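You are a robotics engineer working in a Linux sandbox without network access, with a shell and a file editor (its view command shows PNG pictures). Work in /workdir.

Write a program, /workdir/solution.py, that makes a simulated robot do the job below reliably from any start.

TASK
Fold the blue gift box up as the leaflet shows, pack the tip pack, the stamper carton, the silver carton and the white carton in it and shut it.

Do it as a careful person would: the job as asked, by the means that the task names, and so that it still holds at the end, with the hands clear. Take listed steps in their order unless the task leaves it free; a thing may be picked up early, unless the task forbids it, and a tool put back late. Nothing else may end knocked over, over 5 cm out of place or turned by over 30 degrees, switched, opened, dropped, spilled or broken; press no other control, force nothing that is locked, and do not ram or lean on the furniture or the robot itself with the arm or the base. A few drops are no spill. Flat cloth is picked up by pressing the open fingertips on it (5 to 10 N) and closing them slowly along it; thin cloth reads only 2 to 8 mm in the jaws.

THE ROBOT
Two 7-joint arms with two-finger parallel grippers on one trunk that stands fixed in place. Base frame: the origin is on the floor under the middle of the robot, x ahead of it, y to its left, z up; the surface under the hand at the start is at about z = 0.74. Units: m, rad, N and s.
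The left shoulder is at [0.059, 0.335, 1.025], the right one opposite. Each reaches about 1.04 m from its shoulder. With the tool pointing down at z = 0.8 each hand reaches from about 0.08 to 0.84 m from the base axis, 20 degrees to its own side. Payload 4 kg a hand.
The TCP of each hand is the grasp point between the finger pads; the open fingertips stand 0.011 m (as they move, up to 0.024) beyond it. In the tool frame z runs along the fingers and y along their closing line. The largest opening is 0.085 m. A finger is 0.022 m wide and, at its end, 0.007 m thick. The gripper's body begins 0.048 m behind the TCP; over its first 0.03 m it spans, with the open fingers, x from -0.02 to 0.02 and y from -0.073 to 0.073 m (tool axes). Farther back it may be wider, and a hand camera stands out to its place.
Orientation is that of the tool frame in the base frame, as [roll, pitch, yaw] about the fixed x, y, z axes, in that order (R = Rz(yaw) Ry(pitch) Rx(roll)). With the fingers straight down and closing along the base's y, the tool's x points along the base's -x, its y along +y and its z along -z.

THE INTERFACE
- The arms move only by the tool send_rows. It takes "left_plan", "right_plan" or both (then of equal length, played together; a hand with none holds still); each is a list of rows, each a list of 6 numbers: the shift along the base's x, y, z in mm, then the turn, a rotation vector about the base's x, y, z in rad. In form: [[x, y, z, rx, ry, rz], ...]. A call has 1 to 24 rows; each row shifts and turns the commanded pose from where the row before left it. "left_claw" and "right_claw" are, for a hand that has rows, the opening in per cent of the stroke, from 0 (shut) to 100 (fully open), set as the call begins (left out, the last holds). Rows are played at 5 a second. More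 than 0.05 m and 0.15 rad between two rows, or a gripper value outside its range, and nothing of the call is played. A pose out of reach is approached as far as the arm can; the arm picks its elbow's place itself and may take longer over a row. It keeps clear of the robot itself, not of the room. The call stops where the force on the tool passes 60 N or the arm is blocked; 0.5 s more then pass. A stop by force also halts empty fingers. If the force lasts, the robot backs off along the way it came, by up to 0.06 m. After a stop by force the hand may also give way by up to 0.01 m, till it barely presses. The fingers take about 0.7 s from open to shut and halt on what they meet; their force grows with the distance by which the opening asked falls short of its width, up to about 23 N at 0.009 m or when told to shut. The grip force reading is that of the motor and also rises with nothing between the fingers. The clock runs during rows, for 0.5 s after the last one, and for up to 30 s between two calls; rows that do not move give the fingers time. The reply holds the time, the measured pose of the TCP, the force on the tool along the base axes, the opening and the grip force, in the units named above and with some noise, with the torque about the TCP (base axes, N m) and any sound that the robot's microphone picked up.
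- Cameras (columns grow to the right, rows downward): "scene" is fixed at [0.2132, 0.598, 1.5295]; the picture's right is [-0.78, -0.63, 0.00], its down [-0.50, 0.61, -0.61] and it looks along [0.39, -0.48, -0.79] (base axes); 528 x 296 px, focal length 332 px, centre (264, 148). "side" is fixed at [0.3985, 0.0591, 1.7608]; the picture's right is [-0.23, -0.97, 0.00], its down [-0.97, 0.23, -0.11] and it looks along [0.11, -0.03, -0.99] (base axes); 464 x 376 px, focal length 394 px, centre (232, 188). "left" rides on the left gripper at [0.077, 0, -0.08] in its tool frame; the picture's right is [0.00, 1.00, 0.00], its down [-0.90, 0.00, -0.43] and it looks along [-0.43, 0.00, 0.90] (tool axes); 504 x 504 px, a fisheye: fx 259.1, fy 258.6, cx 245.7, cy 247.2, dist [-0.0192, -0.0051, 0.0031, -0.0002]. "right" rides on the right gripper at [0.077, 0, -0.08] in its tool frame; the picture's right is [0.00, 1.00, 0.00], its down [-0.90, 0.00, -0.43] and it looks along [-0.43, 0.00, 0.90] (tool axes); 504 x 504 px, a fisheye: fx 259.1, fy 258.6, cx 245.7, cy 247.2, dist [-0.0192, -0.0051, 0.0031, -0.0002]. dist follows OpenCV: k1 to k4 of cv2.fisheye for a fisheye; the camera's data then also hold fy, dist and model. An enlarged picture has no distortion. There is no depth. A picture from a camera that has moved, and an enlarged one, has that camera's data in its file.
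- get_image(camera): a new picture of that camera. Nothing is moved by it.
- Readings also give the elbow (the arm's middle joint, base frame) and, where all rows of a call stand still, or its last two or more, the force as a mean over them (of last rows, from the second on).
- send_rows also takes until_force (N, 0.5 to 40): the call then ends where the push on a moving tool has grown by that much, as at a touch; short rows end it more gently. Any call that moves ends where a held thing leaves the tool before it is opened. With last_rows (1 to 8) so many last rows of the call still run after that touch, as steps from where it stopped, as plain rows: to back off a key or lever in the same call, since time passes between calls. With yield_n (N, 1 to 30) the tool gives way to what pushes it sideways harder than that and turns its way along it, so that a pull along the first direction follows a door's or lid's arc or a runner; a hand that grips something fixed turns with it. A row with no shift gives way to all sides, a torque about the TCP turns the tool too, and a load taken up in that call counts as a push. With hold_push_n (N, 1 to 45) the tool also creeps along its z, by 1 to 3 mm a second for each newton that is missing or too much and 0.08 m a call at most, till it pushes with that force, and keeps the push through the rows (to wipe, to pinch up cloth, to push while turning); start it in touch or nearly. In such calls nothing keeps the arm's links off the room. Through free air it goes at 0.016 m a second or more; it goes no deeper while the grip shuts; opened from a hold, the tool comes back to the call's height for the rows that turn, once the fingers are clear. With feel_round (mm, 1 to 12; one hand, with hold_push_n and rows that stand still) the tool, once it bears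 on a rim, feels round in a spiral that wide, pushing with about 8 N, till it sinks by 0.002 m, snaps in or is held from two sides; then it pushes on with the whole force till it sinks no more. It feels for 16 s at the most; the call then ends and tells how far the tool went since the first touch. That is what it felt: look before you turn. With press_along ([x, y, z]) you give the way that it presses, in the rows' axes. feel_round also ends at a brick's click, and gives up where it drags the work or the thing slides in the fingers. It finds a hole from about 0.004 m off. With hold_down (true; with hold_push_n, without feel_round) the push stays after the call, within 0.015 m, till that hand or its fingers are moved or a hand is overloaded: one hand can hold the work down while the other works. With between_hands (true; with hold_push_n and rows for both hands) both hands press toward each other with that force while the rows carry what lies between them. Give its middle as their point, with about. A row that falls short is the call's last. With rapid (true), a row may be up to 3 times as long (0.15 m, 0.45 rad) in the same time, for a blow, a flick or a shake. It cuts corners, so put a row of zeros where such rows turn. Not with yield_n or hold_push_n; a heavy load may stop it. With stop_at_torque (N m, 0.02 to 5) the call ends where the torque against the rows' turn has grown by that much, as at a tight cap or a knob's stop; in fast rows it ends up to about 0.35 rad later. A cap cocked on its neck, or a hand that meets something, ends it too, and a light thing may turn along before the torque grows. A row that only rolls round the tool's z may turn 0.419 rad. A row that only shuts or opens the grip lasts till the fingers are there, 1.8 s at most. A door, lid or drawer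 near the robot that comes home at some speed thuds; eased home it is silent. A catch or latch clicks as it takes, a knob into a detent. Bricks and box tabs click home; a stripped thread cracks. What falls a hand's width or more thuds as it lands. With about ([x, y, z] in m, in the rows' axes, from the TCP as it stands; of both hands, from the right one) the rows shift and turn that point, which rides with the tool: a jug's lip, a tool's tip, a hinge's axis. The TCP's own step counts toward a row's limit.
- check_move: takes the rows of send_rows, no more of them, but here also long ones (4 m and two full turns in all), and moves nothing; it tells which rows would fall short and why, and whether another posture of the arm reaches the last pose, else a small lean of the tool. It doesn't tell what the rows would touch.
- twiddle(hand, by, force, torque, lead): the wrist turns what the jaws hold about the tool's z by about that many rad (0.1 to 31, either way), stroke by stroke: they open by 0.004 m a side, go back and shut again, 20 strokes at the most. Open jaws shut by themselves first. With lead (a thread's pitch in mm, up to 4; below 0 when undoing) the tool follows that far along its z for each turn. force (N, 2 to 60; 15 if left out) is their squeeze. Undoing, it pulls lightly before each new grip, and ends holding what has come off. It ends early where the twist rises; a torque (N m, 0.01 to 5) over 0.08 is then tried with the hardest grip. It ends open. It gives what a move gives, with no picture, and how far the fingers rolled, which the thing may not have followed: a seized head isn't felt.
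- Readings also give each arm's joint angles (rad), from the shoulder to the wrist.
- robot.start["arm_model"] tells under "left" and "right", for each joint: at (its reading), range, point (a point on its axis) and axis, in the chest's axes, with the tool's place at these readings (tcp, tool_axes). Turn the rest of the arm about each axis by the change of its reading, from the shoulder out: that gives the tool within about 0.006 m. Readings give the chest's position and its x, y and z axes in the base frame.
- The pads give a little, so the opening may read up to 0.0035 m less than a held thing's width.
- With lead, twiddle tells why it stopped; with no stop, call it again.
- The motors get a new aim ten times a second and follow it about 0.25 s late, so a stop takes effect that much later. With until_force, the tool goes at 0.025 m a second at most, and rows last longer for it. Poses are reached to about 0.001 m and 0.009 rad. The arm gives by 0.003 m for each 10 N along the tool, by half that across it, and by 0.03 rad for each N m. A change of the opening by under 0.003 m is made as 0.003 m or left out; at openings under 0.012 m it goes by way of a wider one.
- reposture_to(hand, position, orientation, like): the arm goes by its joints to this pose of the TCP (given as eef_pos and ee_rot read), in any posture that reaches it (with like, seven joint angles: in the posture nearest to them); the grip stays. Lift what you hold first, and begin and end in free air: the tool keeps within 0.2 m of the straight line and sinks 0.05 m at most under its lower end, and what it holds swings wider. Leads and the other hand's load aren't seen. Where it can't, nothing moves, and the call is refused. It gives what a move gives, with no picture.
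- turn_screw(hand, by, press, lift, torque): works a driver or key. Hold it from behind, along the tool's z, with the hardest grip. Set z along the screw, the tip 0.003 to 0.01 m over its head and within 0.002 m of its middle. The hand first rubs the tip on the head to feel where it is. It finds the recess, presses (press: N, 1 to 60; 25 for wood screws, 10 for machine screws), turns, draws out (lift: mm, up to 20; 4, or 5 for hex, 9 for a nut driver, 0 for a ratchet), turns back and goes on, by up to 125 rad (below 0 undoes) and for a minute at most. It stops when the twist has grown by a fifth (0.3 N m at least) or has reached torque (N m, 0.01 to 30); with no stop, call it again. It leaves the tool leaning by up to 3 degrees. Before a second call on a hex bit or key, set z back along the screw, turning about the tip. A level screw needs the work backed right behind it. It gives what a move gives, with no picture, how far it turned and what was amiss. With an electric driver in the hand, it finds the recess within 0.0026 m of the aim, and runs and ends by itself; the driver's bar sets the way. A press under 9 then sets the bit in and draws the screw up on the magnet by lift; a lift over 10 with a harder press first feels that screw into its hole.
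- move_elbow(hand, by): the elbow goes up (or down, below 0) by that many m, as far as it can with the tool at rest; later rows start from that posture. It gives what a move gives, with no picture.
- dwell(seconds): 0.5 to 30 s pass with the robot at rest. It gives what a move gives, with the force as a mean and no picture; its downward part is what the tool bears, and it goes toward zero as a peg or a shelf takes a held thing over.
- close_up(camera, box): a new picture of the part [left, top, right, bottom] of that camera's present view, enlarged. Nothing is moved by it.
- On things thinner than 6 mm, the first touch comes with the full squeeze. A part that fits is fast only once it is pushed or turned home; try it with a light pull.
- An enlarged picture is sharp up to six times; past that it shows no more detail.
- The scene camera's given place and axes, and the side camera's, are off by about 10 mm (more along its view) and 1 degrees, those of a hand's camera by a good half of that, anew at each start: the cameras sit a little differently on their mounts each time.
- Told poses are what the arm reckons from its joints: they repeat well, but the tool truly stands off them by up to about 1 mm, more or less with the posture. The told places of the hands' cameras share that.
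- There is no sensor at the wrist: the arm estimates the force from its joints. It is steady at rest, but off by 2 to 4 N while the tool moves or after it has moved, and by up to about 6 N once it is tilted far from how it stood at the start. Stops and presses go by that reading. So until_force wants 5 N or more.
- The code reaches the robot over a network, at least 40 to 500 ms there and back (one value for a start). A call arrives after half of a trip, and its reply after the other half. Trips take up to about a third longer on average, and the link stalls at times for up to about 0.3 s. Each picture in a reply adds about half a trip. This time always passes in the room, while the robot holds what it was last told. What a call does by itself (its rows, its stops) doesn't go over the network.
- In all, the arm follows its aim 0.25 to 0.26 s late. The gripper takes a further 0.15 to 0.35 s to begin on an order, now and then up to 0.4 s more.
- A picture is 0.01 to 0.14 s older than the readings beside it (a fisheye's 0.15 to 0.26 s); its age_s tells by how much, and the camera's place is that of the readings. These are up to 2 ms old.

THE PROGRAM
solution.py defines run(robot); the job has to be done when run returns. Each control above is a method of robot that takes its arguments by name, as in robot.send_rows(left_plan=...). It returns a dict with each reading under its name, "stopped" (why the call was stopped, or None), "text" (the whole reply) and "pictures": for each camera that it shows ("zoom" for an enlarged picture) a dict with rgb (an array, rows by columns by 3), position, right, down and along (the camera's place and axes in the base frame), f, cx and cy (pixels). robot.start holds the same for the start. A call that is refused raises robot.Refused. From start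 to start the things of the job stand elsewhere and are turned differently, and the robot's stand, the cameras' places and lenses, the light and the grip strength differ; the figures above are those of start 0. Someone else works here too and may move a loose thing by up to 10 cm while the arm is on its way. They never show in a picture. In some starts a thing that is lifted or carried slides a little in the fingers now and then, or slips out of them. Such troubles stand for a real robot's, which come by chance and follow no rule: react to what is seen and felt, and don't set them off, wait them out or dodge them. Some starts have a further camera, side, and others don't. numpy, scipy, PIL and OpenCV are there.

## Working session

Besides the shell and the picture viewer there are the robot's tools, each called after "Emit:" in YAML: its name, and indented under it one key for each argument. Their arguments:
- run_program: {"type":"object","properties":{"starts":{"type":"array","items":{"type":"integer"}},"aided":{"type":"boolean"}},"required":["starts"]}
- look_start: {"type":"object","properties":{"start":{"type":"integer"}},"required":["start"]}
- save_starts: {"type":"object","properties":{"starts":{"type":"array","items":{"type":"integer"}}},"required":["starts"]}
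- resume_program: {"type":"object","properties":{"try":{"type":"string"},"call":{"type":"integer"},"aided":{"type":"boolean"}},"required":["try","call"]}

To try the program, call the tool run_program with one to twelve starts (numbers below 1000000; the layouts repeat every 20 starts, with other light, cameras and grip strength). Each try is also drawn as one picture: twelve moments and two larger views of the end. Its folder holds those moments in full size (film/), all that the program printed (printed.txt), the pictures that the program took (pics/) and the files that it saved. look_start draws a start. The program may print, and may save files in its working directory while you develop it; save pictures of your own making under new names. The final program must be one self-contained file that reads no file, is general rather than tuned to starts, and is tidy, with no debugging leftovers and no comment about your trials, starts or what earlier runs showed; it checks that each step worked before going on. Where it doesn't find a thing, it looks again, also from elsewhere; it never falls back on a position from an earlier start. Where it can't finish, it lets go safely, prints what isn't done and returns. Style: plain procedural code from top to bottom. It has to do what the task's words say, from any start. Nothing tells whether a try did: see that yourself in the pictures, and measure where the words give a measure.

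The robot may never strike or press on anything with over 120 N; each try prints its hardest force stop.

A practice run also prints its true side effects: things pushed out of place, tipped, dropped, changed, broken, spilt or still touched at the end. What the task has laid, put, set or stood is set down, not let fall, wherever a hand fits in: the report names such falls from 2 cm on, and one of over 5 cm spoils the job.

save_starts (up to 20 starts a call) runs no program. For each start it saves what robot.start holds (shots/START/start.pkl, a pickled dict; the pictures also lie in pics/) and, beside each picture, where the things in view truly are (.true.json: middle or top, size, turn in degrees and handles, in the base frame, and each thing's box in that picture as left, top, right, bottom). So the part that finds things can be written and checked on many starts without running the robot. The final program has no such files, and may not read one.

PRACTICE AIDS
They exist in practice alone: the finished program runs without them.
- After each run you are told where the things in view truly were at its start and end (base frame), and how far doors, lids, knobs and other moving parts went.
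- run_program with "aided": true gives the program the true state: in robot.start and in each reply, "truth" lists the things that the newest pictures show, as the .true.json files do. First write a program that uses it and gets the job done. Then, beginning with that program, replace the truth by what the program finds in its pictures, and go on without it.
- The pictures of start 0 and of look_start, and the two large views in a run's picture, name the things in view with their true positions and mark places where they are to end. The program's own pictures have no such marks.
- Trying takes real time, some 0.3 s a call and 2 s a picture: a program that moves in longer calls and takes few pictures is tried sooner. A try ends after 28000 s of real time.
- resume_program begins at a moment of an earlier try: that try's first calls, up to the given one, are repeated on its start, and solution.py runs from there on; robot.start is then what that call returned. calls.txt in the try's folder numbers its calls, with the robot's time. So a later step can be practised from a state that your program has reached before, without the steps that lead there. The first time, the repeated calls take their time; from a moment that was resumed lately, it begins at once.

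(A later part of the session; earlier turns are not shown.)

```bash
cd /workdir && ls . dev tools && wc -l dev/*.py && cat mk.py
```

```text
.:
__pycache__
dev
last.sh
mk.py
old
pics
runs
shots
solution.py
start0
sum.sh
tools
view

dev:
dbg.py
fold.py
items.py
main.py
motion.py
pack.py
vision.py
x1.py
x2.py

tools:
cam.py
ed.py
fitc.py
layouts.py
montage.py
t1.py
t2.py
t3.py
t4.py
t5.py
t6.py
vt.py
  111 dev/dbg.py
  306 dev/fold.py
   61 dev/items.py
   72 dev/main.py
  176 dev/motion.py
  173 dev/pack.py
  254 dev/vision.py
   18 dev/x1.py
   19 dev/x2.py
 1190 total
#!/usr/bin/env python3
"""mk.py [final] [stop=NAME] [resume=RUN:STAGE]"""
import sys,os,re,py_compile
os.chdir('/workdir')
args=dict(a.split('=',1) if '=' in a else (a,1) for a in sys.argv[1:])
parts=['motion','vision','items','fold','pack','main']
rd=lambda p: open(f'dev/{p}.py').read() if os.path.exists(f'dev/{p}.py') else ''
if 'final' in args:
    s=''.join(map(rd,parts))
    out=[]; lines=s.split('\n'); skip_indent=None
    for l in lines:
        if l.endswith('# dbg'):
            if l.split('#')[0].rstrip().endswith(':'): skip_indent=len(l)-len(l.lstrip())
            continue
        if skip_indent is not None:
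            if l.strip() and len(l)-len(l.lstrip())>skip_indent: l=l[4:]
            else: skip_indent=None
        out.append(l)
    s='\n'.join(out)
else:
    d=rd('dbg')
    if 'stop' in args: d=d.replace('STOP = None',f"STOP = {args['stop']!r}")
    if 'resume' in args:
        run,name=args['resume'].split(':')
        line=[l for l in open(f'runs/{run}/stages.txt') if l.split('|')[0]==name][0].strip().split('|')
        d=d.replace('RESUME = None',f'RESUME = {line[2]!r}'); print('resume',run,'call',line[1])
    s=''.join(map(rd,parts))+d+(rd(args['extra']) if 'extra' in args else '')
open('solution.py','w').write(s); py_compile.compile('solution.py',doraise=True); print(len(s.split('\n')),'lines')
```

```bash
cd /workdir && cat dev/motion.py dev/main.py dev/dbg.py dev/x2.py
```

```text
import re

import numpy as np
import cv2
from scipy.spatial.transform import Rotation

HANDS = ("left", "right")
DOWN = np.diag([-1.0, 1.0, -1.0])
SHOULDERS = {"left": (59.0, 335.0), "right": (59.0, -335.0)}
now = {}


def rot_z(deg):
    c, s = np.cos(np.radians(deg)), np.sin(np.radians(deg))
    return np.array([[c, -s, 0.0], [s, c, 0.0], [0.0, 0.0, 1.0]])


def unit(deg):
    return np.array([np.cos(np.radians(deg)), np.sin(np.radians(deg))])


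def lean_turn(lean):
    return Rotation.from_rotvec(np.radians([-lean[1], lean[0], 0.0])).as_matrix()


def axes_of(pose):
    return lean_turn(pose[4:6]) @ rot_z(pose[3] - 180.0) @ DOWN


def tip_length(gap):
    return np.sqrt(56.8 ** 2 - (gap / 2 - 5.44) ** 2) - 32.5


def to_base(frame, points):
    return np.asarray(points, float) @ rot_z(frame[3]).T + frame[:3]


def to_frame(frame, points):
    return (np.asarray(points, float) - frame[:3]) @ rot_z(frame[3])


def pose_at(tip, spin, lean=(0, 0), gap=0.0, finger=None, frame=None):
    """finger: a direction (u, v); tip then means the inner edge of the fingertip on that side."""
    frame = now["box"] if frame is None else np.array(frame, float)
    turn = rot_z(frame[3])[:2, :2]
    pose = np.concatenate([to_base(frame, tip), [spin + frame[3]], turn @ np.array(lean, float)])
    axes = axes_of(pose)
    across = 0.0 if finger is None else np.sign(axes[:2, 1] @ turn @ finger) * gap / 2
    pose[:3] -= axes @ [0.0, across, tip_length(gap)]
    return pose


def measured(hand):
    axes = Rotation.from_euler("xyz", now["reply"][hand + "_ee_rot"]).as_matrix()
    side = -axes[:2, 2]
    lean = side * np.degrees(np.arctan2(np.linalg.norm(side), -axes[2, 2])) / (np.linalg.norm(side) + 1e-12)
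    ahead = lean_turn(lean).T @ axes[:, 0]
    roll = np.degrees(now["reply"][hand + "_joint angles"][6])
    forearm = np.subtract(now["reply"][hand + "_eef_pos"], now["reply"][hand + "_elbow"]) - 0.31 * axes[:, 2]
    before = np.degrees(np.arctan2(forearm[1], forearm[0])) + (roll if hand == "right" else -roll)
    spin = before + (np.degrees(np.arctan2(ahead[1], ahead[0])) - before + 180) % 360 - 180
    return np.concatenate([1000 * np.array(now["reply"][hand + "_eef_pos"]), [spin], lean])


def spread(poses, pace, turn_pace):
    """Row numbers at which the poses are reached."""
    steps = np.diff(poses, axis=0)
    turns = np.hypot(steps[:, 3], np.linalg.norm(steps[:, 4:], axis=1))
    need = np.maximum(np.linalg.norm(steps[:, :3], axis=1) / pace, turns / turn_pace)
    return np.concatenate([[0.0], np.cumsum(need + 1e-6)])


def move(plans, gaps=None, pace=45.0, turn_pace=8.0, rest=0, carrying=False, **options):
    routes = {hand: np.vstack([now[hand], poses]) for hand, poses in plans.items()}
    marks = {hand: spread(route, pace, turn_pace) for hand, route in routes.items()}
    count = max(1, *(int(np.ceil(mark[-1] - 1e-3)) for mark in marks.values()))
    for hand, mark in marks.items():
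        at = np.append(np.linspace(0, mark[-1], count + 1), [mark[-1]] * rest)
        routes[hand] = np.array([np.interp(at, mark, column) for column in routes[hand].T]).T
    for first in range(0, count + rest, 24):
        call = dict(options)
        for hand, route in routes.items():
            part = route[first:first + 25]
            call[hand + "_plan"] = [
                (b[:3] - a[:3]).tolist() + Rotation.from_matrix(axes_of(b) @ axes_of(a).T).as_rotvec().tolist()
                for a, b in zip(part, part[1:])]
            if gaps and hand in gaps:
                call[hand + "_claw"] = float(np.clip(gaps[hand] / 0.85, 0, 100))
        now["reply"] = now["robot"].send_rows(**call)
        stopped = now["reply"]["stopped"] or next((line for line in now["reply"]["text"].splitlines() if "out of reach" in line), None)
        if stopped:
            row = first + int(re.search(r"row (\d+)|$", stopped).group(1) or 1)
            for hand, route in routes.items():
                now[hand] = measured(hand)
                if "until_force" in options:
                    way = route[-1, :3] - route[0, :3]
                    now[hand] = route[0] + (route[-1] - route[0]) * ((now[hand] - route[0])[:3] @ way) / (way @ way + 1e-9)
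            if "left the tool" in stopped and not carrying:
                return move({hand: route[row:] for hand, route in routes.items()}, gaps, pace, turn_pace, **options)
            return stopped
        for hand, route in routes.items():
            now[hand] = route[first:first + 25][-1].copy()
    return None


def require(stopped):
    if stopped:
        raise RuntimeError(f"a move was stopped: {stopped}")


def go(hand, poses, gap=None, **options):
    stopped = move({hand: poses}, None if gap is None else {hand: gap}, **options)
    require("until_force" not in options and stopped)
    return stopped


def move_both(left, right, gap, **options):
    require(move({"left": [left], "right": [right]}, dict.fromkeys(HANDS, gap), **options))


def shifted(hand, by):
    return now[hand] + np.concatenate([by, np.zeros(3)])


def touch_down(hand, depth, newtons=6):
    """How far the hand went down, of so far at most, till it touched."""
    before = now[hand][2]
    go(hand, [shifted(hand, [0, 0, -depth])], pace=3.0 if depth < 30 else 5.0, until_force=newtons)
    return before - now[hand][2]


def give(hand):
    """How far the hand must be sent to press one newton straight down, given the arm's springiness."""
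    out = (now[hand][:2] - SHOULDERS[hand]) / 1000
    return -(0.27 + 1.17 * out @ out) * np.append(0.38 * out / np.linalg.norm(out), 1.0)


def bear(hand, newtons):
    way = give(hand)
    newtons = min(newtons, 25.0 / np.linalg.norm(way))
    go(hand, [shifted(hand, (newtons - 10) * way)], pace=5.0, rest=1)
    go(hand, [now[hand]], rest=5, hold_push_n=newtons, hold_down=True, press_along=(way / np.linalg.norm(way)).tolist())


def let_up(hand, height):
    rest = measured(hand)
    now[hand] = rest + np.append(force(hand)[2] * give(hand), np.zeros(3))
    go(hand, [rest], pace=5.0)
    settle(hand)
    go(hand, [shifted(hand, [0, 0, height])])


def settle(hand):
    now[hand] = measured(hand)


def force(hand):
    return np.array(now["reply"][hand + "_wrist_force"])


def gap_of(hand):
    return 1000 * now["reply"][hand + "_finger_gap"]


def tip_of(hand):
    pose = measured(hand)
    return pose[:3] + axes_of(pose)[:, 2] * tip_length(gap_of(hand))


def wait(seconds):
    now["reply"] = now["robot"].dwell(seconds=seconds)


def rise(hand, height):
    if now[hand][2] < TABLE + height:
        go(hand, [shifted(hand, [0, 0, TABLE + height - now[hand][2]])], pace=25.0)


def attempt(step, *creases):
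    """Do a step, back off if it goes wrong, and see how its creases stand."""
    try:
        step()
    except RuntimeError as trouble:
        print(f"At the {creases[0]}: {trouble}")
        log('!!', trouble)  # dbg
        stand_clear()
    look(*creases)


def fold(name, wanted, step, *others):
    """Work at a crease till it is seen to stay at the wanted angle; after three tries a little less will do."""
    stage(name + str(wanted))  # dbg
    for _ in range(3):
        if now["creases"].get(name, 0.0) < wanted:
            attempt(step, name, *others)
    if now["creases"][name] < 0.88 * wanted:
        raise RuntimeError(f"the {name} doesn't stay folded")


def fold_up():
    for _ in range(4):
        if "goal" not in now or np.abs(now["box"] - now["goal"]).max() > 25:
            attempt(slide_blank, "left side")
    if "goal" not in now or np.abs(now["box"] - now["goal"]).max() > 40:
        raise RuntimeError("the blank couldn't be slid into reach")
    for name in ("left side", "right side"):
        fold(name, 74, lambda: raise_side(name))
    for hand, name in (("left", "left back ear"), ("left", "right back ear"), ("right", "left front ear"), ("right", "right front ear")):
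        fold(name, 65, lambda: fold_ear(hand, name))
    fold("front wall", 82, lock_front_wall)
    fold("flap", 28, lambda: fold_lid_part("flap", 92, 2))
    fold("back wall", 3, lambda: raise_back_wall(90, 20, 0), "flap")
    for name in ("left wing", "right wing"):
        fold(name, 84, lambda: fold_lid_part(name, 162, 4))
    fold("flap", 50, lambda: fold_lid_part("flap", 112, 2))
    fold("back wall", 20, lambda: raise_back_wall(80, 40, 40))


def pack_up():
    let_go()
    look("back wall")
    for slack in (4.5, 9):
        for name in ITEMS:
            stage(name + str(slack))  # dbg
            pack(name, slack)
    rise("right", 120)


def shut():
    fold("lid", 86, shut_lid)


def run(robot):
    now.update(robot=robot, reply=robot.start, holder=None, creases={}, items={}, packed=set(), mounts=dict.fromkeys(HANDS, np.zeros(6)))
    now.update({hand: measured(hand) for hand in HANDS})
    dbg_init()  # dbg
    steps = [("finding the blank", survey), ("folding the box", fold_up), ("packing it", pack_up), ("shutting it", shut)]
    try:
        while steps:
            if todo(steps[0][1].__name__):  # dbg
                steps[0][1]()
            steps.pop(0)
        stage('end')  # dbg
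        print("The box is folded, packed and shut.")
    except (RuntimeError, robot.Refused) as trouble:
        print(f"Not done: {', '.join(name for name, _ in steps)} ({trouble}).")
        log("Not done:", trouble)  # dbg
        stand_clear()


import json, pickle, base64
np.set_printoptions(precision=1, suppress=True, linewidth=200)
AB = {'left side': 'LS', 'right side': 'RS', 'left front ear': 'lfe', 'right front ear': 'rfe', 'left back ear': 'lbe', 'right back ear': 'rbe',
      'front wall': 'FW', 'wall top': 'WT', 'inner wall': 'IW', 'back wall': 'BW', 'lid': 'LID', 'flap': 'FLAP', 'left wing': 'lw', 'right wing': 'rw'}
DBG = {'calls': 0, 'truth': {}, 'last': {}, 'looks': []}
RESUME = None
STOP = None


def log(*a):
    with open('log.txt', 'a') as f:
        print(*a, file=f)


def note_truth(r):
    for t in r.get('truth', []):
        DBG['truth'][t['name'].replace('blue gift box ', '').replace('lid wing', 'wing').replace('lid flap', 'flap')] = t


class Spy:
    def __init__(self, robot):
        self.robot = robot; self.start = robot.start; self.Refused = robot.Refused
    def __getattr__(self, name):
        def call(**k):
            DBG['calls'] += 1
            r = getattr(self.robot, name)(**k)
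            note_truth(r)
            if 'right_elbow' in r:
                DBG['elbow'] = min(DBG.get('elbow', 0), r['right_elbow'][1])
            if name not in ('get_image', 'close_up'):
                for l in r['text'].split('\n'):
                    if not l.startswith(('left_', 'right_', 'time_s', 'chest', 'left joints', 'right joints')) and l.strip() and 'by as much as was asked' not in l and 'held thing left' not in l and 'touch' not in l:
                        log('   >>', l[:160])
            return r
        return call


def dbg_init():
    note_truth(now['robot'].start)
    now['robot'] = Spy(now['robot'])
    if RESUME:
        state = pickle.loads(base64.b64decode(RESUME))
        DBG['calls'] = state.pop('calls')
        now.update(state)
        now.setdefault('phase', 'pack_up' if state['stage'] in ('pack', *ITEMS) else 'shut' if state['stage'] == 'shut' else 'fold_up')
        now['reply'] = now['robot'].dwell(seconds=0.5)


def stage(name):
    state = {k: v for k, v in now.items() if k not in ('robot', 'reply', 'survey', 'things')}
    state['calls'] = DBG['calls']; state['stage'] = name
    with open('stages.txt', 'a') as f:
        f.write(f"{name}|{DBG['calls']}|{base64.b64encode(pickle.dumps(state)).decode()}\n")
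    log(f"== {name} (call {DBG['calls']}, {now['reply']['time_s']:.0f}s) elbow before {DBG.pop('elbow', 0)}")
    if name == STOP:
        raise KeyError('stop for practice')


def true_angles():
    return {n: DBG['truth'][n]['now'] for n in AB if n in DBG['truth']}


def true_box():
    b = DBG['truth'].get('blue gift box')
    return None if b is None else np.array([b['centre'][0] * 1000, b['centre'][1] * 1000, 740.0, b['yaw']])


def box_error():
    b = true_box()
    return '' if b is None else f"box{to_frame(now['box'], b[:3])[:2]} {b[3] - now['box'][3]:.1f} t{DBG['truth']['blue gift box']['tilt']}"


def st(tag, *hands):
    box = now['box']; s = ''
    for h in hands:
        s += f" {h[0]}:{to_frame(box, tip_of(h))} F{(force(h) @ rot_z(box[3])).round()} g{gap_of(h):.1f}"
    a = true_angles()
    ch = ' '.join(f"{AB[n]}={v:.0f}" for n, v in a.items() if abs(v - DBG['last'].get(n, 0)) >= 2)
    DBG['last'].update({n: v for n, v in a.items() if abs(v - DBG['last'].get(n, 0)) >= 2})
    log(f"{now['reply']['time_s']:.0f}s {tag}{s} | {ch} {box_error()}")


def seen(fresh=()):
    a = true_angles()
    DBG['last'].update(a)
    log(f"{now['reply']['time_s']:.0f}s   look {now['box'][[0, 1, 3]]} {now['counts']} {box_error()} " + ' '.join(
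        f"{AB[n]}={now['creases'].get(n, 0):.0f}/{a.get(n, np.nan):.0f}" for n in AB if n in now['creases'] and (abs(now['creases'][n] - a.get(n, 0)) > 4 or n in fresh)))
    DBG['looks'].append(dict(call=DBG['calls'], box=now['box'].tolist(), creases=dict(now['creases']), truth=dict(DBG['truth']),
                             mounts={h: m.tolist() for h, m in now['mounts'].items()}, holder=now['holder']))
    json.dump(DBG['looks'], open('looks.json', 'w'))


PHASES = ['survey', 'fold_up', 'pack_up', 'shut']


def todo(name):
    if PHASES.index(name) < PHASES.index(now.get('phase', 'survey')):
        return False
    now['phase'] = name
    if name != 'survey':
        stage(name)
    return True


def item_error(name, place):
    t = DBG['truth'].get(name)
    if t is None:
        return ''
    return f"err{place[:2] - 1000 * np.array(t['centre'][:2])} z{place[2] - 1000 * t['foot_top_z'][1]:.0f} {(place[3] - t['yaw'] + 90) % 180 - 90:.0f} t{t['tilt']} uv{to_frame(now['box'], 1000 * np.array(t['centre']))}"


def run(robot):
    now.update(robot=robot, reply=robot.start, holder=None, creases={}, mounts=dict.fromkeys(HANDS, np.zeros(6)))
    now.update({hand: measured(hand) for hand in HANDS})
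    dbg_init()
    def el(tag): log(tag, now['reply']['right_elbow'], now['reply']['right_joint angles'], now['reply']['left_elbow'], now['reply']['chest position'] if 'chest position' in now['reply'] else '')
    el('start')
    now['reply'] = now['robot'].move_elbow(hand='right', by=0.2)
    el('up')
    x = 450
    for y, z, spin in ((330, 1000, 180), (60, 960, 180), (60, 1000, 0), (330, 960, 0)):
        move({'left': [[x, y, z, -spin, 0, 0]], 'right': [[x + 10, y - 270, z, spin, 0, 0]]}, rest=2)
        el(f'{y} {spin}')
    for p in ([420, -240, 1000, 90, 0, 0], [420, -330, 1000, 90, 0, 0], [400, -400, 890, 50, 0, 0], [400, -400, 890, -110, 0, 0]):
        now['reply'] = now['robot'].move_elbow(hand='right', by=0.2)
        el('up')
        move({'right': [p]}, rest=2)
        el(str(p))
```

```bash
cd /workdir && cat dev/vision.py dev/items.py
```

```text
TABLE = 740.0
BOARD = TABLE + 8
CARD = 2.8
WORK = np.array([485.0, 170.0, TABLE, -10.0])


def both_halves(half):
    return half + [(-u, v) for u, v in reversed(half)]


def dense(corners, step=5.0):
    corners = np.array(corners, float)
    return np.vstack([np.linspace(a, b, int(np.linalg.norm(b - a) / step) + 1, endpoint=False)
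                      for a, b in zip(corners, np.roll(corners, -1, axis=0))])


def die_cut():
    """The flat blank, u to the box's right and v toward its lid: parent, crease, way out from it and outline."""
    panels = {
        "base": (None, (0, 66.6), (0, -1), both_halves([(81.5, -66.6), (81.5, 66.6)])),
        "front wall": ("base", (0, -66.6), (0, -1), both_halves([(81.0, -66.6), (81.0, -114.7)])),
        "wall top": ("front wall", (0, -114.7), (0, -1), both_halves([(78.7, -114.7), (78.7, -121.3)])),
        "inner wall": ("wall top", (44, -121.3), (0, -1), both_halves(
            [(78.7, -121.3), (75.6, -166.5), (62, -166.5), (60, -169.3), (28, -169.3), (26, -166.5)])),
        "back wall": (None, (0, 66.6), (0, 1), both_halves([(81.3, 66.6), (81.3, 114.5)])),
        "lid": ("back wall", (0, 114.5), (0, 1), both_halves([(77.9, 114.5), (77.9, 237.8)])),
        "flap": ("lid", (0, 237.8), (0, 1), both_halves([(72.0, 237.8), (60.6, 277.0)]))}
    for name, sign in (("left", -1), ("right", 1)):
        for part, parent, crease, out, corners in (
                (" side", "base", (81.5, 10), (1, 0), [(81.5, -63.2), (129.5, -63.2), (129.5, 63.2), (81.5, 63.2)]),
                (" back ear", name + " side", (105, 63.2), (0, 1), [(83.5, 63.2), (127.5, 63.2), (127.5, 97.4), (117.8, 117), (83.5, 117)]),
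                (" front ear", name + " side", (105, -63.2), (0, -1), [(83.5, -63.2), (127.5, -63.2), (127.5, -102.7), (117.5, -121.7), (83.5, -121.7)]),
                (" wing", "lid", (77, 192), (1, 0), [(77, 120.3), (83.2, 121.7), (91.5, 127.5), (99.5, 136.2), (108, 150), (116, 164.2), (116, 215), (77, 229)])):
            panels[name + part] = (parent, *(np.multiply(points, (sign, 1)) for points in (crease, out, corners)))
    return {name: (parent, np.array(crease, float), np.array(out, float), dense(corners))
            for name, (parent, crease, out, corners) in panels.items()}


PANELS = die_cut()
ITEMS = {"tip pack": (70, 40, 17), "stamper carton": (52, 34, 24), "silver carton": (62, 23, 22), "white carton": (62, 23, 22)}


def box_faces(box, angles, eye):
    """The outline of each panel's face that is turned toward the eye, in the base frame."""
    placed, faces = {None: (rot_z(box[3]), box[:3] + [0, 0, CARD / 2])}, []
    for name, (parent, crease, out, outline) in PANELS.items():
        turn, origin = placed[parent]
        fold = cv2.Rodrigues(np.radians(angles.get(name, 0.0)) * np.array([out[1], -out[0], 0.0]))[0]
        turn, origin = placed[name] = turn @ fold, origin + (turn - turn @ fold)[:, :2] @ crease
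        face = outline @ turn[:, :2].T + origin
        faces.append(face + CARD / 2 * np.sign(turn[:, 2] @ (eye - origin)) * turn[:, 2])
    return faces


def eye_of(picture):
    return 1000 * np.array(picture["position"])


def project(picture, points, mount=None):
    """Pixels of points in a hand's fisheye; mount corrects how the camera sits (mm, degrees)."""
    mount = now["mounts"][picture["hand"]] if mount is None else mount
    axes = cv2.Rodrigues(np.radians(mount[3:]))[0] @ np.array([picture["right"], picture["down"], picture["along"]])
    local = (points - eye_of(picture)) @ axes.T + mount[:3]
    across = np.linalg.norm(local[..., :2], axis=-1, keepdims=True) + 1e-9
    angle = np.minimum(np.arctan2(across, local[..., 2:]), 1.5)
    bent = angle * (1 + sum(k * angle ** (2 * i + 2) for i, k in enumerate(picture["dist"])))
    return local[..., :2] / across * bent * [picture["f"], picture["fy"]] + [picture["cx"] - 0.5, picture["cy"] - 0.5]


def sample(image, pixels):
    pixels = np.atleast_2d(pixels).astype(np.float32)
    return cv2.remap(image, pixels[..., 0], pixels[..., 1], cv2.INTER_LINEAR) if pixels.ndim == 3 else sample(image, pixels[None])[0]


def photo(hand):
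    return with_colours(dict(now["robot"].get_image(camera=hand)["pictures"][hand], hand=hand))


def with_colours(picture):
    """Adds how much bluer than the table's wood each pixel is, how green and how well lit."""
    red, green, blue = cv2.GaussianBlur(picture["rgb"].astype(np.float32), (0, 0), 0.6).transpose(2, 0, 1)
    ratio = (blue - red) / (blue + red + 25)
    warm = ratio[(ratio < -0.04) & (red > 70)]
    wood = np.percentile(warm, 45) if warm.size > 500 else -0.17
    return dict(picture, tint=ratio - np.float32(wood), green=(2 * green - red - blue) / (2 * green + red + blue + 50),
                light=(red + green + blue) / np.median((red + green + blue)[ratio < wood + 0.02]), lit=np.minimum(red + green + blue, 75) / 75)


def shade_of(picture, name):
    """About +1 on the box's blue, or on other clutter; -1 on the bare table and 0 where that can't be told."""
    tint, green = picture["tint"], picture["green"]
    if name == "box":
        shade = np.minimum((tint - 0.19) / 0.25, (0.1 - green) / 0.05)
    else:
        shade = np.minimum(np.maximum(np.minimum(tint - 0.06, 0.36 - tint), np.abs(green) - 0.08) / 0.04, (picture["light"] - 0.5) / 0.1)
    return np.clip(shade, -1, 1) * picture["lit"]


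def covered(outlines, shape):
    mask = np.zeros(shape, np.uint8)
    for outline in outlines:
        cv2.fillPoly(mask, [np.round(16 * outline).astype(np.int32)], 1, shift=4)
    return mask.astype(np.float32)


def outward(outline):
    along = np.roll(outline, -1, axis=0) - np.roll(outline, 1, axis=0)
    normals = along[:, ::-1] * [1, -1] / (np.linalg.norm(along, axis=1, keepdims=True) + 1e-9)
    return normals * np.sign(cv2.contourArea(outline.astype(np.float32), True))


def find_edges(shade, outlines, reach):
    """For the points on the rim of the outlines: their numbers, normals and where the picture has that edge."""
    points, normals = np.vstack(outlines), np.vstack([outward(outline) for outline in outlines])
    mask = covered(outlines, shade.shape)
    rim = np.flatnonzero(sample(mask, points + 2.5 * normals) + sample(mask, points + 4 * normals) < 0.2)
    offsets = np.arange(-reach - 4, reach + 4.1, 0.5)
    profile = sample(shade, points[rim, None] + offsets[:, None] * normals[rim, None])
    windows = np.lib.stride_tricks.sliding_window_view(profile, 17, axis=1)
    inside, outside = windows[..., 3:8].mean(-1), windows[..., 9:14].mean(-1)
    step = inside - outside
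    best = np.clip(step.argmax(1), 1, step.shape[1] - 2)
    before, peak, after = (step[np.arange(len(rim)), best + i] for i in (-1, 0, 1))
    found = (peak > 0.6) & (peak >= np.maximum(before, after)) & (windows[np.arange(len(rim)), best, 9:].min(-1) < -0.25)
    offset = offsets[best + 8] + 0.25 * (after - before) / (2 * peak - before - after + 1e-6)
    rim = rim[found]
    return rim, normals[rim], points[rim] + offset[found, None] * normals[rim]


def fit(shades, outlines_for, start, slack, reaches):
    """Move the numbers from start, by about slack, till outlines_for(numbers, i) lies on the edges of each shade."""
    change = np.zeros(len(start))
    for reach in reaches:
        edges = [find_edges(shade, outlines_for(start + slack * change, i), reach) for i, shade in enumerate(shades)]

        def misses(change):
            return np.concatenate([((np.vstack(outlines_for(start + slack * change, i))[rim] - seen) * normals).sum(1)
                                   for i, (rim, normals, seen) in enumerate(edges)])
        miss = misses(change)
        slope = np.array([(misses(change + step) - miss) / 0.01 for step in 0.01 * np.eye(len(start))]).T
        step, spread_px = np.zeros(len(start)), max(0.5, reach / 5)
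        for _ in range(8):
            weight = 0.3 / (spread_px ** 2 + (miss + slope @ step) ** 2)
            step = -np.linalg.solve(slope.T * weight @ slope + np.eye(len(start)), slope.T @ (weight * miss) + change)
        change += step
    close = np.abs(miss + slope @ step) < 1.0
    return start + slack * change, [int(part.sum()) for part in np.split(close, np.cumsum([len(edge[0]) for edge in edges])[:-1])]


def plan_grid(height, step, area):
    """Points on a level plane; rows run along y and columns along x."""
    return np.stack(np.meshgrid(np.arange(area[0], area[2], step), np.arange(area[1], area[3], step), [height]), -1)[:, :, 0]


def from_above(pictures, shades, height, step):
    """The mean of the shades, laid on a level plane."""
    grid = plan_grid(height, step, (120, -520, 900, 560))
    total, weight = 0.0, 0.3
    for picture, shade in zip(pictures, shades):
        pixels = project(picture, grid)
        sees = (np.linalg.norm(pixels - [picture["cx"], picture["cy"]], axis=-1) < 240) & (pixels[..., 1] < picture["cy"] + 45)
        total, weight = total + sees * sample(shade, pixels), weight + sees
    return (total / weight).astype(np.float32), grid


def best_match(plan, grid, outlines, yaws, rim):
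    """Where the outlines, turned by one of the yaws, cover most of the plan and their rim least."""
    step = grid[0, 1, 0] - grid[0, 0, 0]
    half = int((np.abs(np.vstack(outlines)).max() * 1.25 + rim) / step) + 2
    best = (-np.inf, None)
    for yaw in yaws:
        shape = covered([outline @ rot_z(yaw)[:2, :2].T / step + half for outline in outlines], (2 * half + 1,) * 2)
        around = cv2.dilate(shape, np.ones((2 * int(rim / step) + 1,) * 2)) - shape
        score = cv2.filter2D(plan, -1, shape / shape.sum() - around / around.sum(), borderType=cv2.BORDER_CONSTANT)
        at = np.unravel_index(score.argmax(), score.shape)
        best = max(best, (score[at], [*grid[at], yaw]), key=lambda match: match[0])
    return best[0], np.array(best[1])


def find_blank(pictures):
    """The flat blank's place and how each hand's camera really sits, from pictures taken at different turns."""
    shades = [shade_of(picture, "box") for picture in pictures]
    plan, grid = from_above(pictures, shades, TABLE, 5.0)
    score, box = best_match(plan, grid, [panel[3] for panel in PANELS.values()], range(-180, 180, 4), 25)

    def unpack(numbers):
        return np.insert(numbers[:3], 2, TABLE), dict(zip(HANDS, numbers[3:].reshape(2, 6)))

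    def outlines(numbers, i):
        box, mounts = unpack(numbers)
        return [project(pictures[i], face, mounts[pictures[i]["hand"]]) for face in box_faces(box, {}, eye_of(pictures[i]))]
    numbers, counts = fit(shades, outlines, np.append(box[[0, 1, 3]], np.zeros(12)), np.array([20, 20, 5] + 2 * [5, 5, 5, 0.7, 0.7, 0.7]), (14, 10, 6, 3, 2))
    return score, counts, *unpack(numbers)


def find_box(pictures):
    """Bring the box's place and the angles of its loose creases up to date; false if the pictures don't show it."""
    shades, bent = [shade_of(picture, "box") for picture in pictures], [name for name, angle in now["creases"].items() if angle != 90]

    def outlines(numbers, i):
        faces = box_faces(np.insert(numbers[:3], 2, TABLE), {**now["creases"], **dict(zip(bent, numbers[3:]))}, eye_of(pictures[i]))
        return [project(pictures[i], face) for face in faces]

    def fit_from(box):
        start = np.append(box[[0, 1, 3]], [now["creases"][name] for name in bent])
        return fit(shades, outlines, start, np.array([15, 15, 4] + [4.0] * len(bent)), (12, 7, 4, 2))
    footprint = [face[:, :2] for face in box_faces(np.zeros(4), now["creases"], np.array([0, 0, 1e3]))]
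    _, rough = best_match(*from_above(pictures, shades, TABLE, 5.0), footprint, now["box"][3] + np.arange(-60, 61, 5), 25)
    starts = [now["box"]] + [rough] * int(np.abs(rough - now["box"]).max() > 12)
    numbers, counts = max(map(fit_from, starts), key=lambda found: sum(found[1]))
    now["counts"] = counts  # dbg
    if sum(counts) < 50:
        return False
    now["box"] = np.insert(numbers[:3], 2, TABLE)
    now["creases"].update(zip(bent, numbers[3:]))
    return True


def read_crease(pictures, name, angles):
    """Set a crease to that angle at which the box covers most blue and the panel's rim most of the brown cut edge."""
    shades = [shade_of(picture, "box") for picture in pictures]
    cuts = [cv2.GaussianBlur(cv2.morphologyEx(picture["tint"], cv2.MORPH_BLACKHAT, np.ones((7, 7))), (0, 0), 1.0) for picture in pictures]

    def score(angle):
        total = 0.0
        for picture, shade, cut in zip(pictures, shades, cuts):
            outlines = [project(picture, face) for face in box_faces(now["box"], {**now["creases"], name: angle}, eye_of(picture))]
            total += (shade * covered(outlines, shade.shape)).sum() + 100 * sample(cut, outlines[list(PANELS).index(name)]).sum()
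        return total
    now["creases"][name] = float(max(angles, key=score))


def plan_slide(pictures):
    """Places by which the blank turns to the working yaw while it keeps off the things around it."""
    plan, grid = from_above(pictures, [shade_of(picture, "clutter") for picture in pictures], TABLE + 4, 5.0)
    outlines = [panel[3] for panel in PANELS.values()]
    things = cv2.morphologyEx((plan > 0.3).astype(np.uint8), cv2.MORPH_OPEN, np.ones((3, 3)))
    nearness = np.exp(-cv2.distanceTransform(1 - things, cv2.DIST_L2, 5) / 2.5)
    astray = ((grid[..., :2] - WORK[:2]) ** 2 @ [1 / 30 ** 2, 1 / 60 ** 2]).astype(np.float32)
    yaws = np.concatenate([[now["box"][3]] * 4, np.linspace(now["box"][3], WORK[3], 24), [WORK[3]] * 8])
    costs = [1e6 * np.linalg.norm(grid - now["box"][:3], axis=-1).astype(np.float32)]
    costs[0] -= costs[0].min()
    for yaw in yaws:
        shape = covered([outline @ rot_z(yaw)[:2, :2].T / 5 + 60 for outline in outlines], (121, 121))
        costs.append(cv2.erode(costs[-1], np.ones((5, 5))) + cv2.filter2D(nearness, -1, shape, borderType=cv2.BORDER_CONSTANT) + 0.3 * astray)
    cells = [np.unravel_index((costs[-1] + 8 * astray).argmin(), plan.shape)]
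    for cost in costs[-2::-1]:
        row, column = np.subtract(cells[-1], 2)
        cells.append(np.add((row, column), np.unravel_index(cost[row:row + 5, column:column + 5].argmin(), (5, 5))))
    places = np.array([[*grid[tuple(cell)][:2], TABLE, yaw] for cell, yaw in zip(cells[-2::-1], yaws)])
    now["things"] = things  # dbg
    return np.vstack([(places[:-2] + places[1:-1] + places[2:]) / 3, places[-1]])


def item_shade(picture, name):
    """About +1 on the item's own colour; the two plain cartons are told by their fine print."""
    green = picture["green"]
    if name == "tip pack":
        return np.clip((-0.045 - green) / 0.04, 0, 1) * picture["lit"] * (picture["tint"] < 0.3)
    if name == "stamper carton":
        return np.clip((green - 0.07) / 0.05, 0, 1) * picture["lit"]
    marks = cv2.morphologyEx(np.log(picture["light"] + 0.1), cv2.MORPH_BLACKHAT, np.ones((7, 7))) / 0.1
    blue = cv2.morphologyEx(picture["tint"], cv2.MORPH_TOPHAT, np.ones((9, 9))) / 0.05
    marks, blue = (cv2.dilate(np.clip(image - 0.5, 0, 1), np.ones((3, 3))) for image in (marks, blue))
    plain = (np.abs(green) < 0.06) & (picture["tint"] > 0.08) & (picture["light"] > 0.45)
    return (marks * plain * (0.3 + 0.7 * (blue if name == "white carton" else 1 - blue))).astype(np.float32)


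def match_top(pictures, name, size, centre, half, step, yaws):
    """Near the centre and at its height: where a face of that size has the clearest four edges and the item's look."""
    n, (long, wide) = int((half + 45) / step), (int(round(side / step / 2)) for side in size[:2])
    area = (centre[0] - n * step, centre[1] - n * step, centre[0] + (n + 0.5) * step, centre[1] + (n + 0.5) * step)
    grid = plan_grid(centre[2], step, area)
    plans = []
    for picture in pictures:
        pixels = project(picture, grid)
        plain = cv2.morphologyEx(sample(picture["rgb"], pixels), cv2.MORPH_CLOSE, np.ones((2 * int(3 / step) + 1,) * 2))
        colours = np.log(plain + np.float32(20)) @ np.float32([[0.4, -3, -2], [0.4, 0, 4], [0.4, 3, -2]])
        plans.append(cv2.GaussianBlur(np.dstack([colours, sample(item_shade(picture, name), pixels)]), (0, 0), 0.7 / min(step, 1)))
    rim, best = int(14 / step), (-np.inf, None)
    for yaw in yaws:
        score = np.linalg.norm(grid - centre[:3], axis=-1) < half
        for other in now["packed"] - {name}:
            score &= np.linalg.norm((grid - centre[:3] - to_frame(np.append(centre[:3], yaw), now["items"][other][:3]))[..., :2], axis=-1) > 12
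        for plan in plans:
            turned = cv2.warpAffine(plan, cv2.getRotationMatrix2D((n, n), float(yaw), 1.0), plan.shape[:2])
            inside, around = (cv2.boxFilter(turned[..., 3], -1, (2 * (long + more) + 1, 2 * (wide + more) + 1), normalize=False) for more in (0, rim))
            sides = []
            for axis, window, offset in ((0, (2 * long - 3, 1), wide), (1, (1, 2 * wide - 3), long)):
                line = cv2.blur(turned[..., :3], window)
                edge = np.linalg.norm(np.roll(line, 1, axis) - np.roll(line, -1, axis), axis=-1) / min(step, 1)
                sides += [np.roll(edge / (edge + 0.25), shift, axis) for shift in (offset, -offset)]
            looks = inside / (4 * long * wide) - (around - inside) / (4 * rim * (long + wide + rim))
            score = score * (np.prod(sides, axis=0) ** 0.25 * np.clip(0.4 + looks, 0, 1)) ** (1 / len(plans))
        row, column = np.unravel_index(score.argmax(), score.shape)
        if score[row, column] > best[0]:
            best = score[row, column], np.append(to_base([*centre[:3], yaw], [(column - n) * step, (row - n) * step, 0]), yaw)
    return best


def fit_item(pictures, name, guess):
    """The middle of the item's top, its yaw and its size as it lies, if the pictures show it near the guess."""
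    long, wide, high = ITEMS[name]
    in_box = np.all(np.abs(to_frame(now["box"], guess[:3])[:2]) < (80, 65))
    ways = [(size, floor + size[2]) for size in [(long, wide, high)] + [(long, high, wide)] * (wide > high + 2)
            for floor in ([TABLE + CARD] if in_box else [BOARD, TABLE])]
    found = []
    for size, top in ways:
        _, rough = match_top(pictures, name, size, np.append(guess[:2], top), 28, 1.5, guess[3] + np.arange(-20, 21, 5))
        found.append((*match_top(pictures, name, size, rough, 4, 0.5, rough[3] + np.arange(-4, 4.1, 1)), size))
    score, place, size = max(found, key=lambda match: match[0] * (1.1 if match[2] == ITEMS[name] else 1))
    log('   fit', name, ' '.join(f'{f[0]:.2f}' for f in found), place, size, item_error(name, place))  # dbg
    return (place, size) if score > (0.45 if wide > 30 else 0.24) else (None, None)
```

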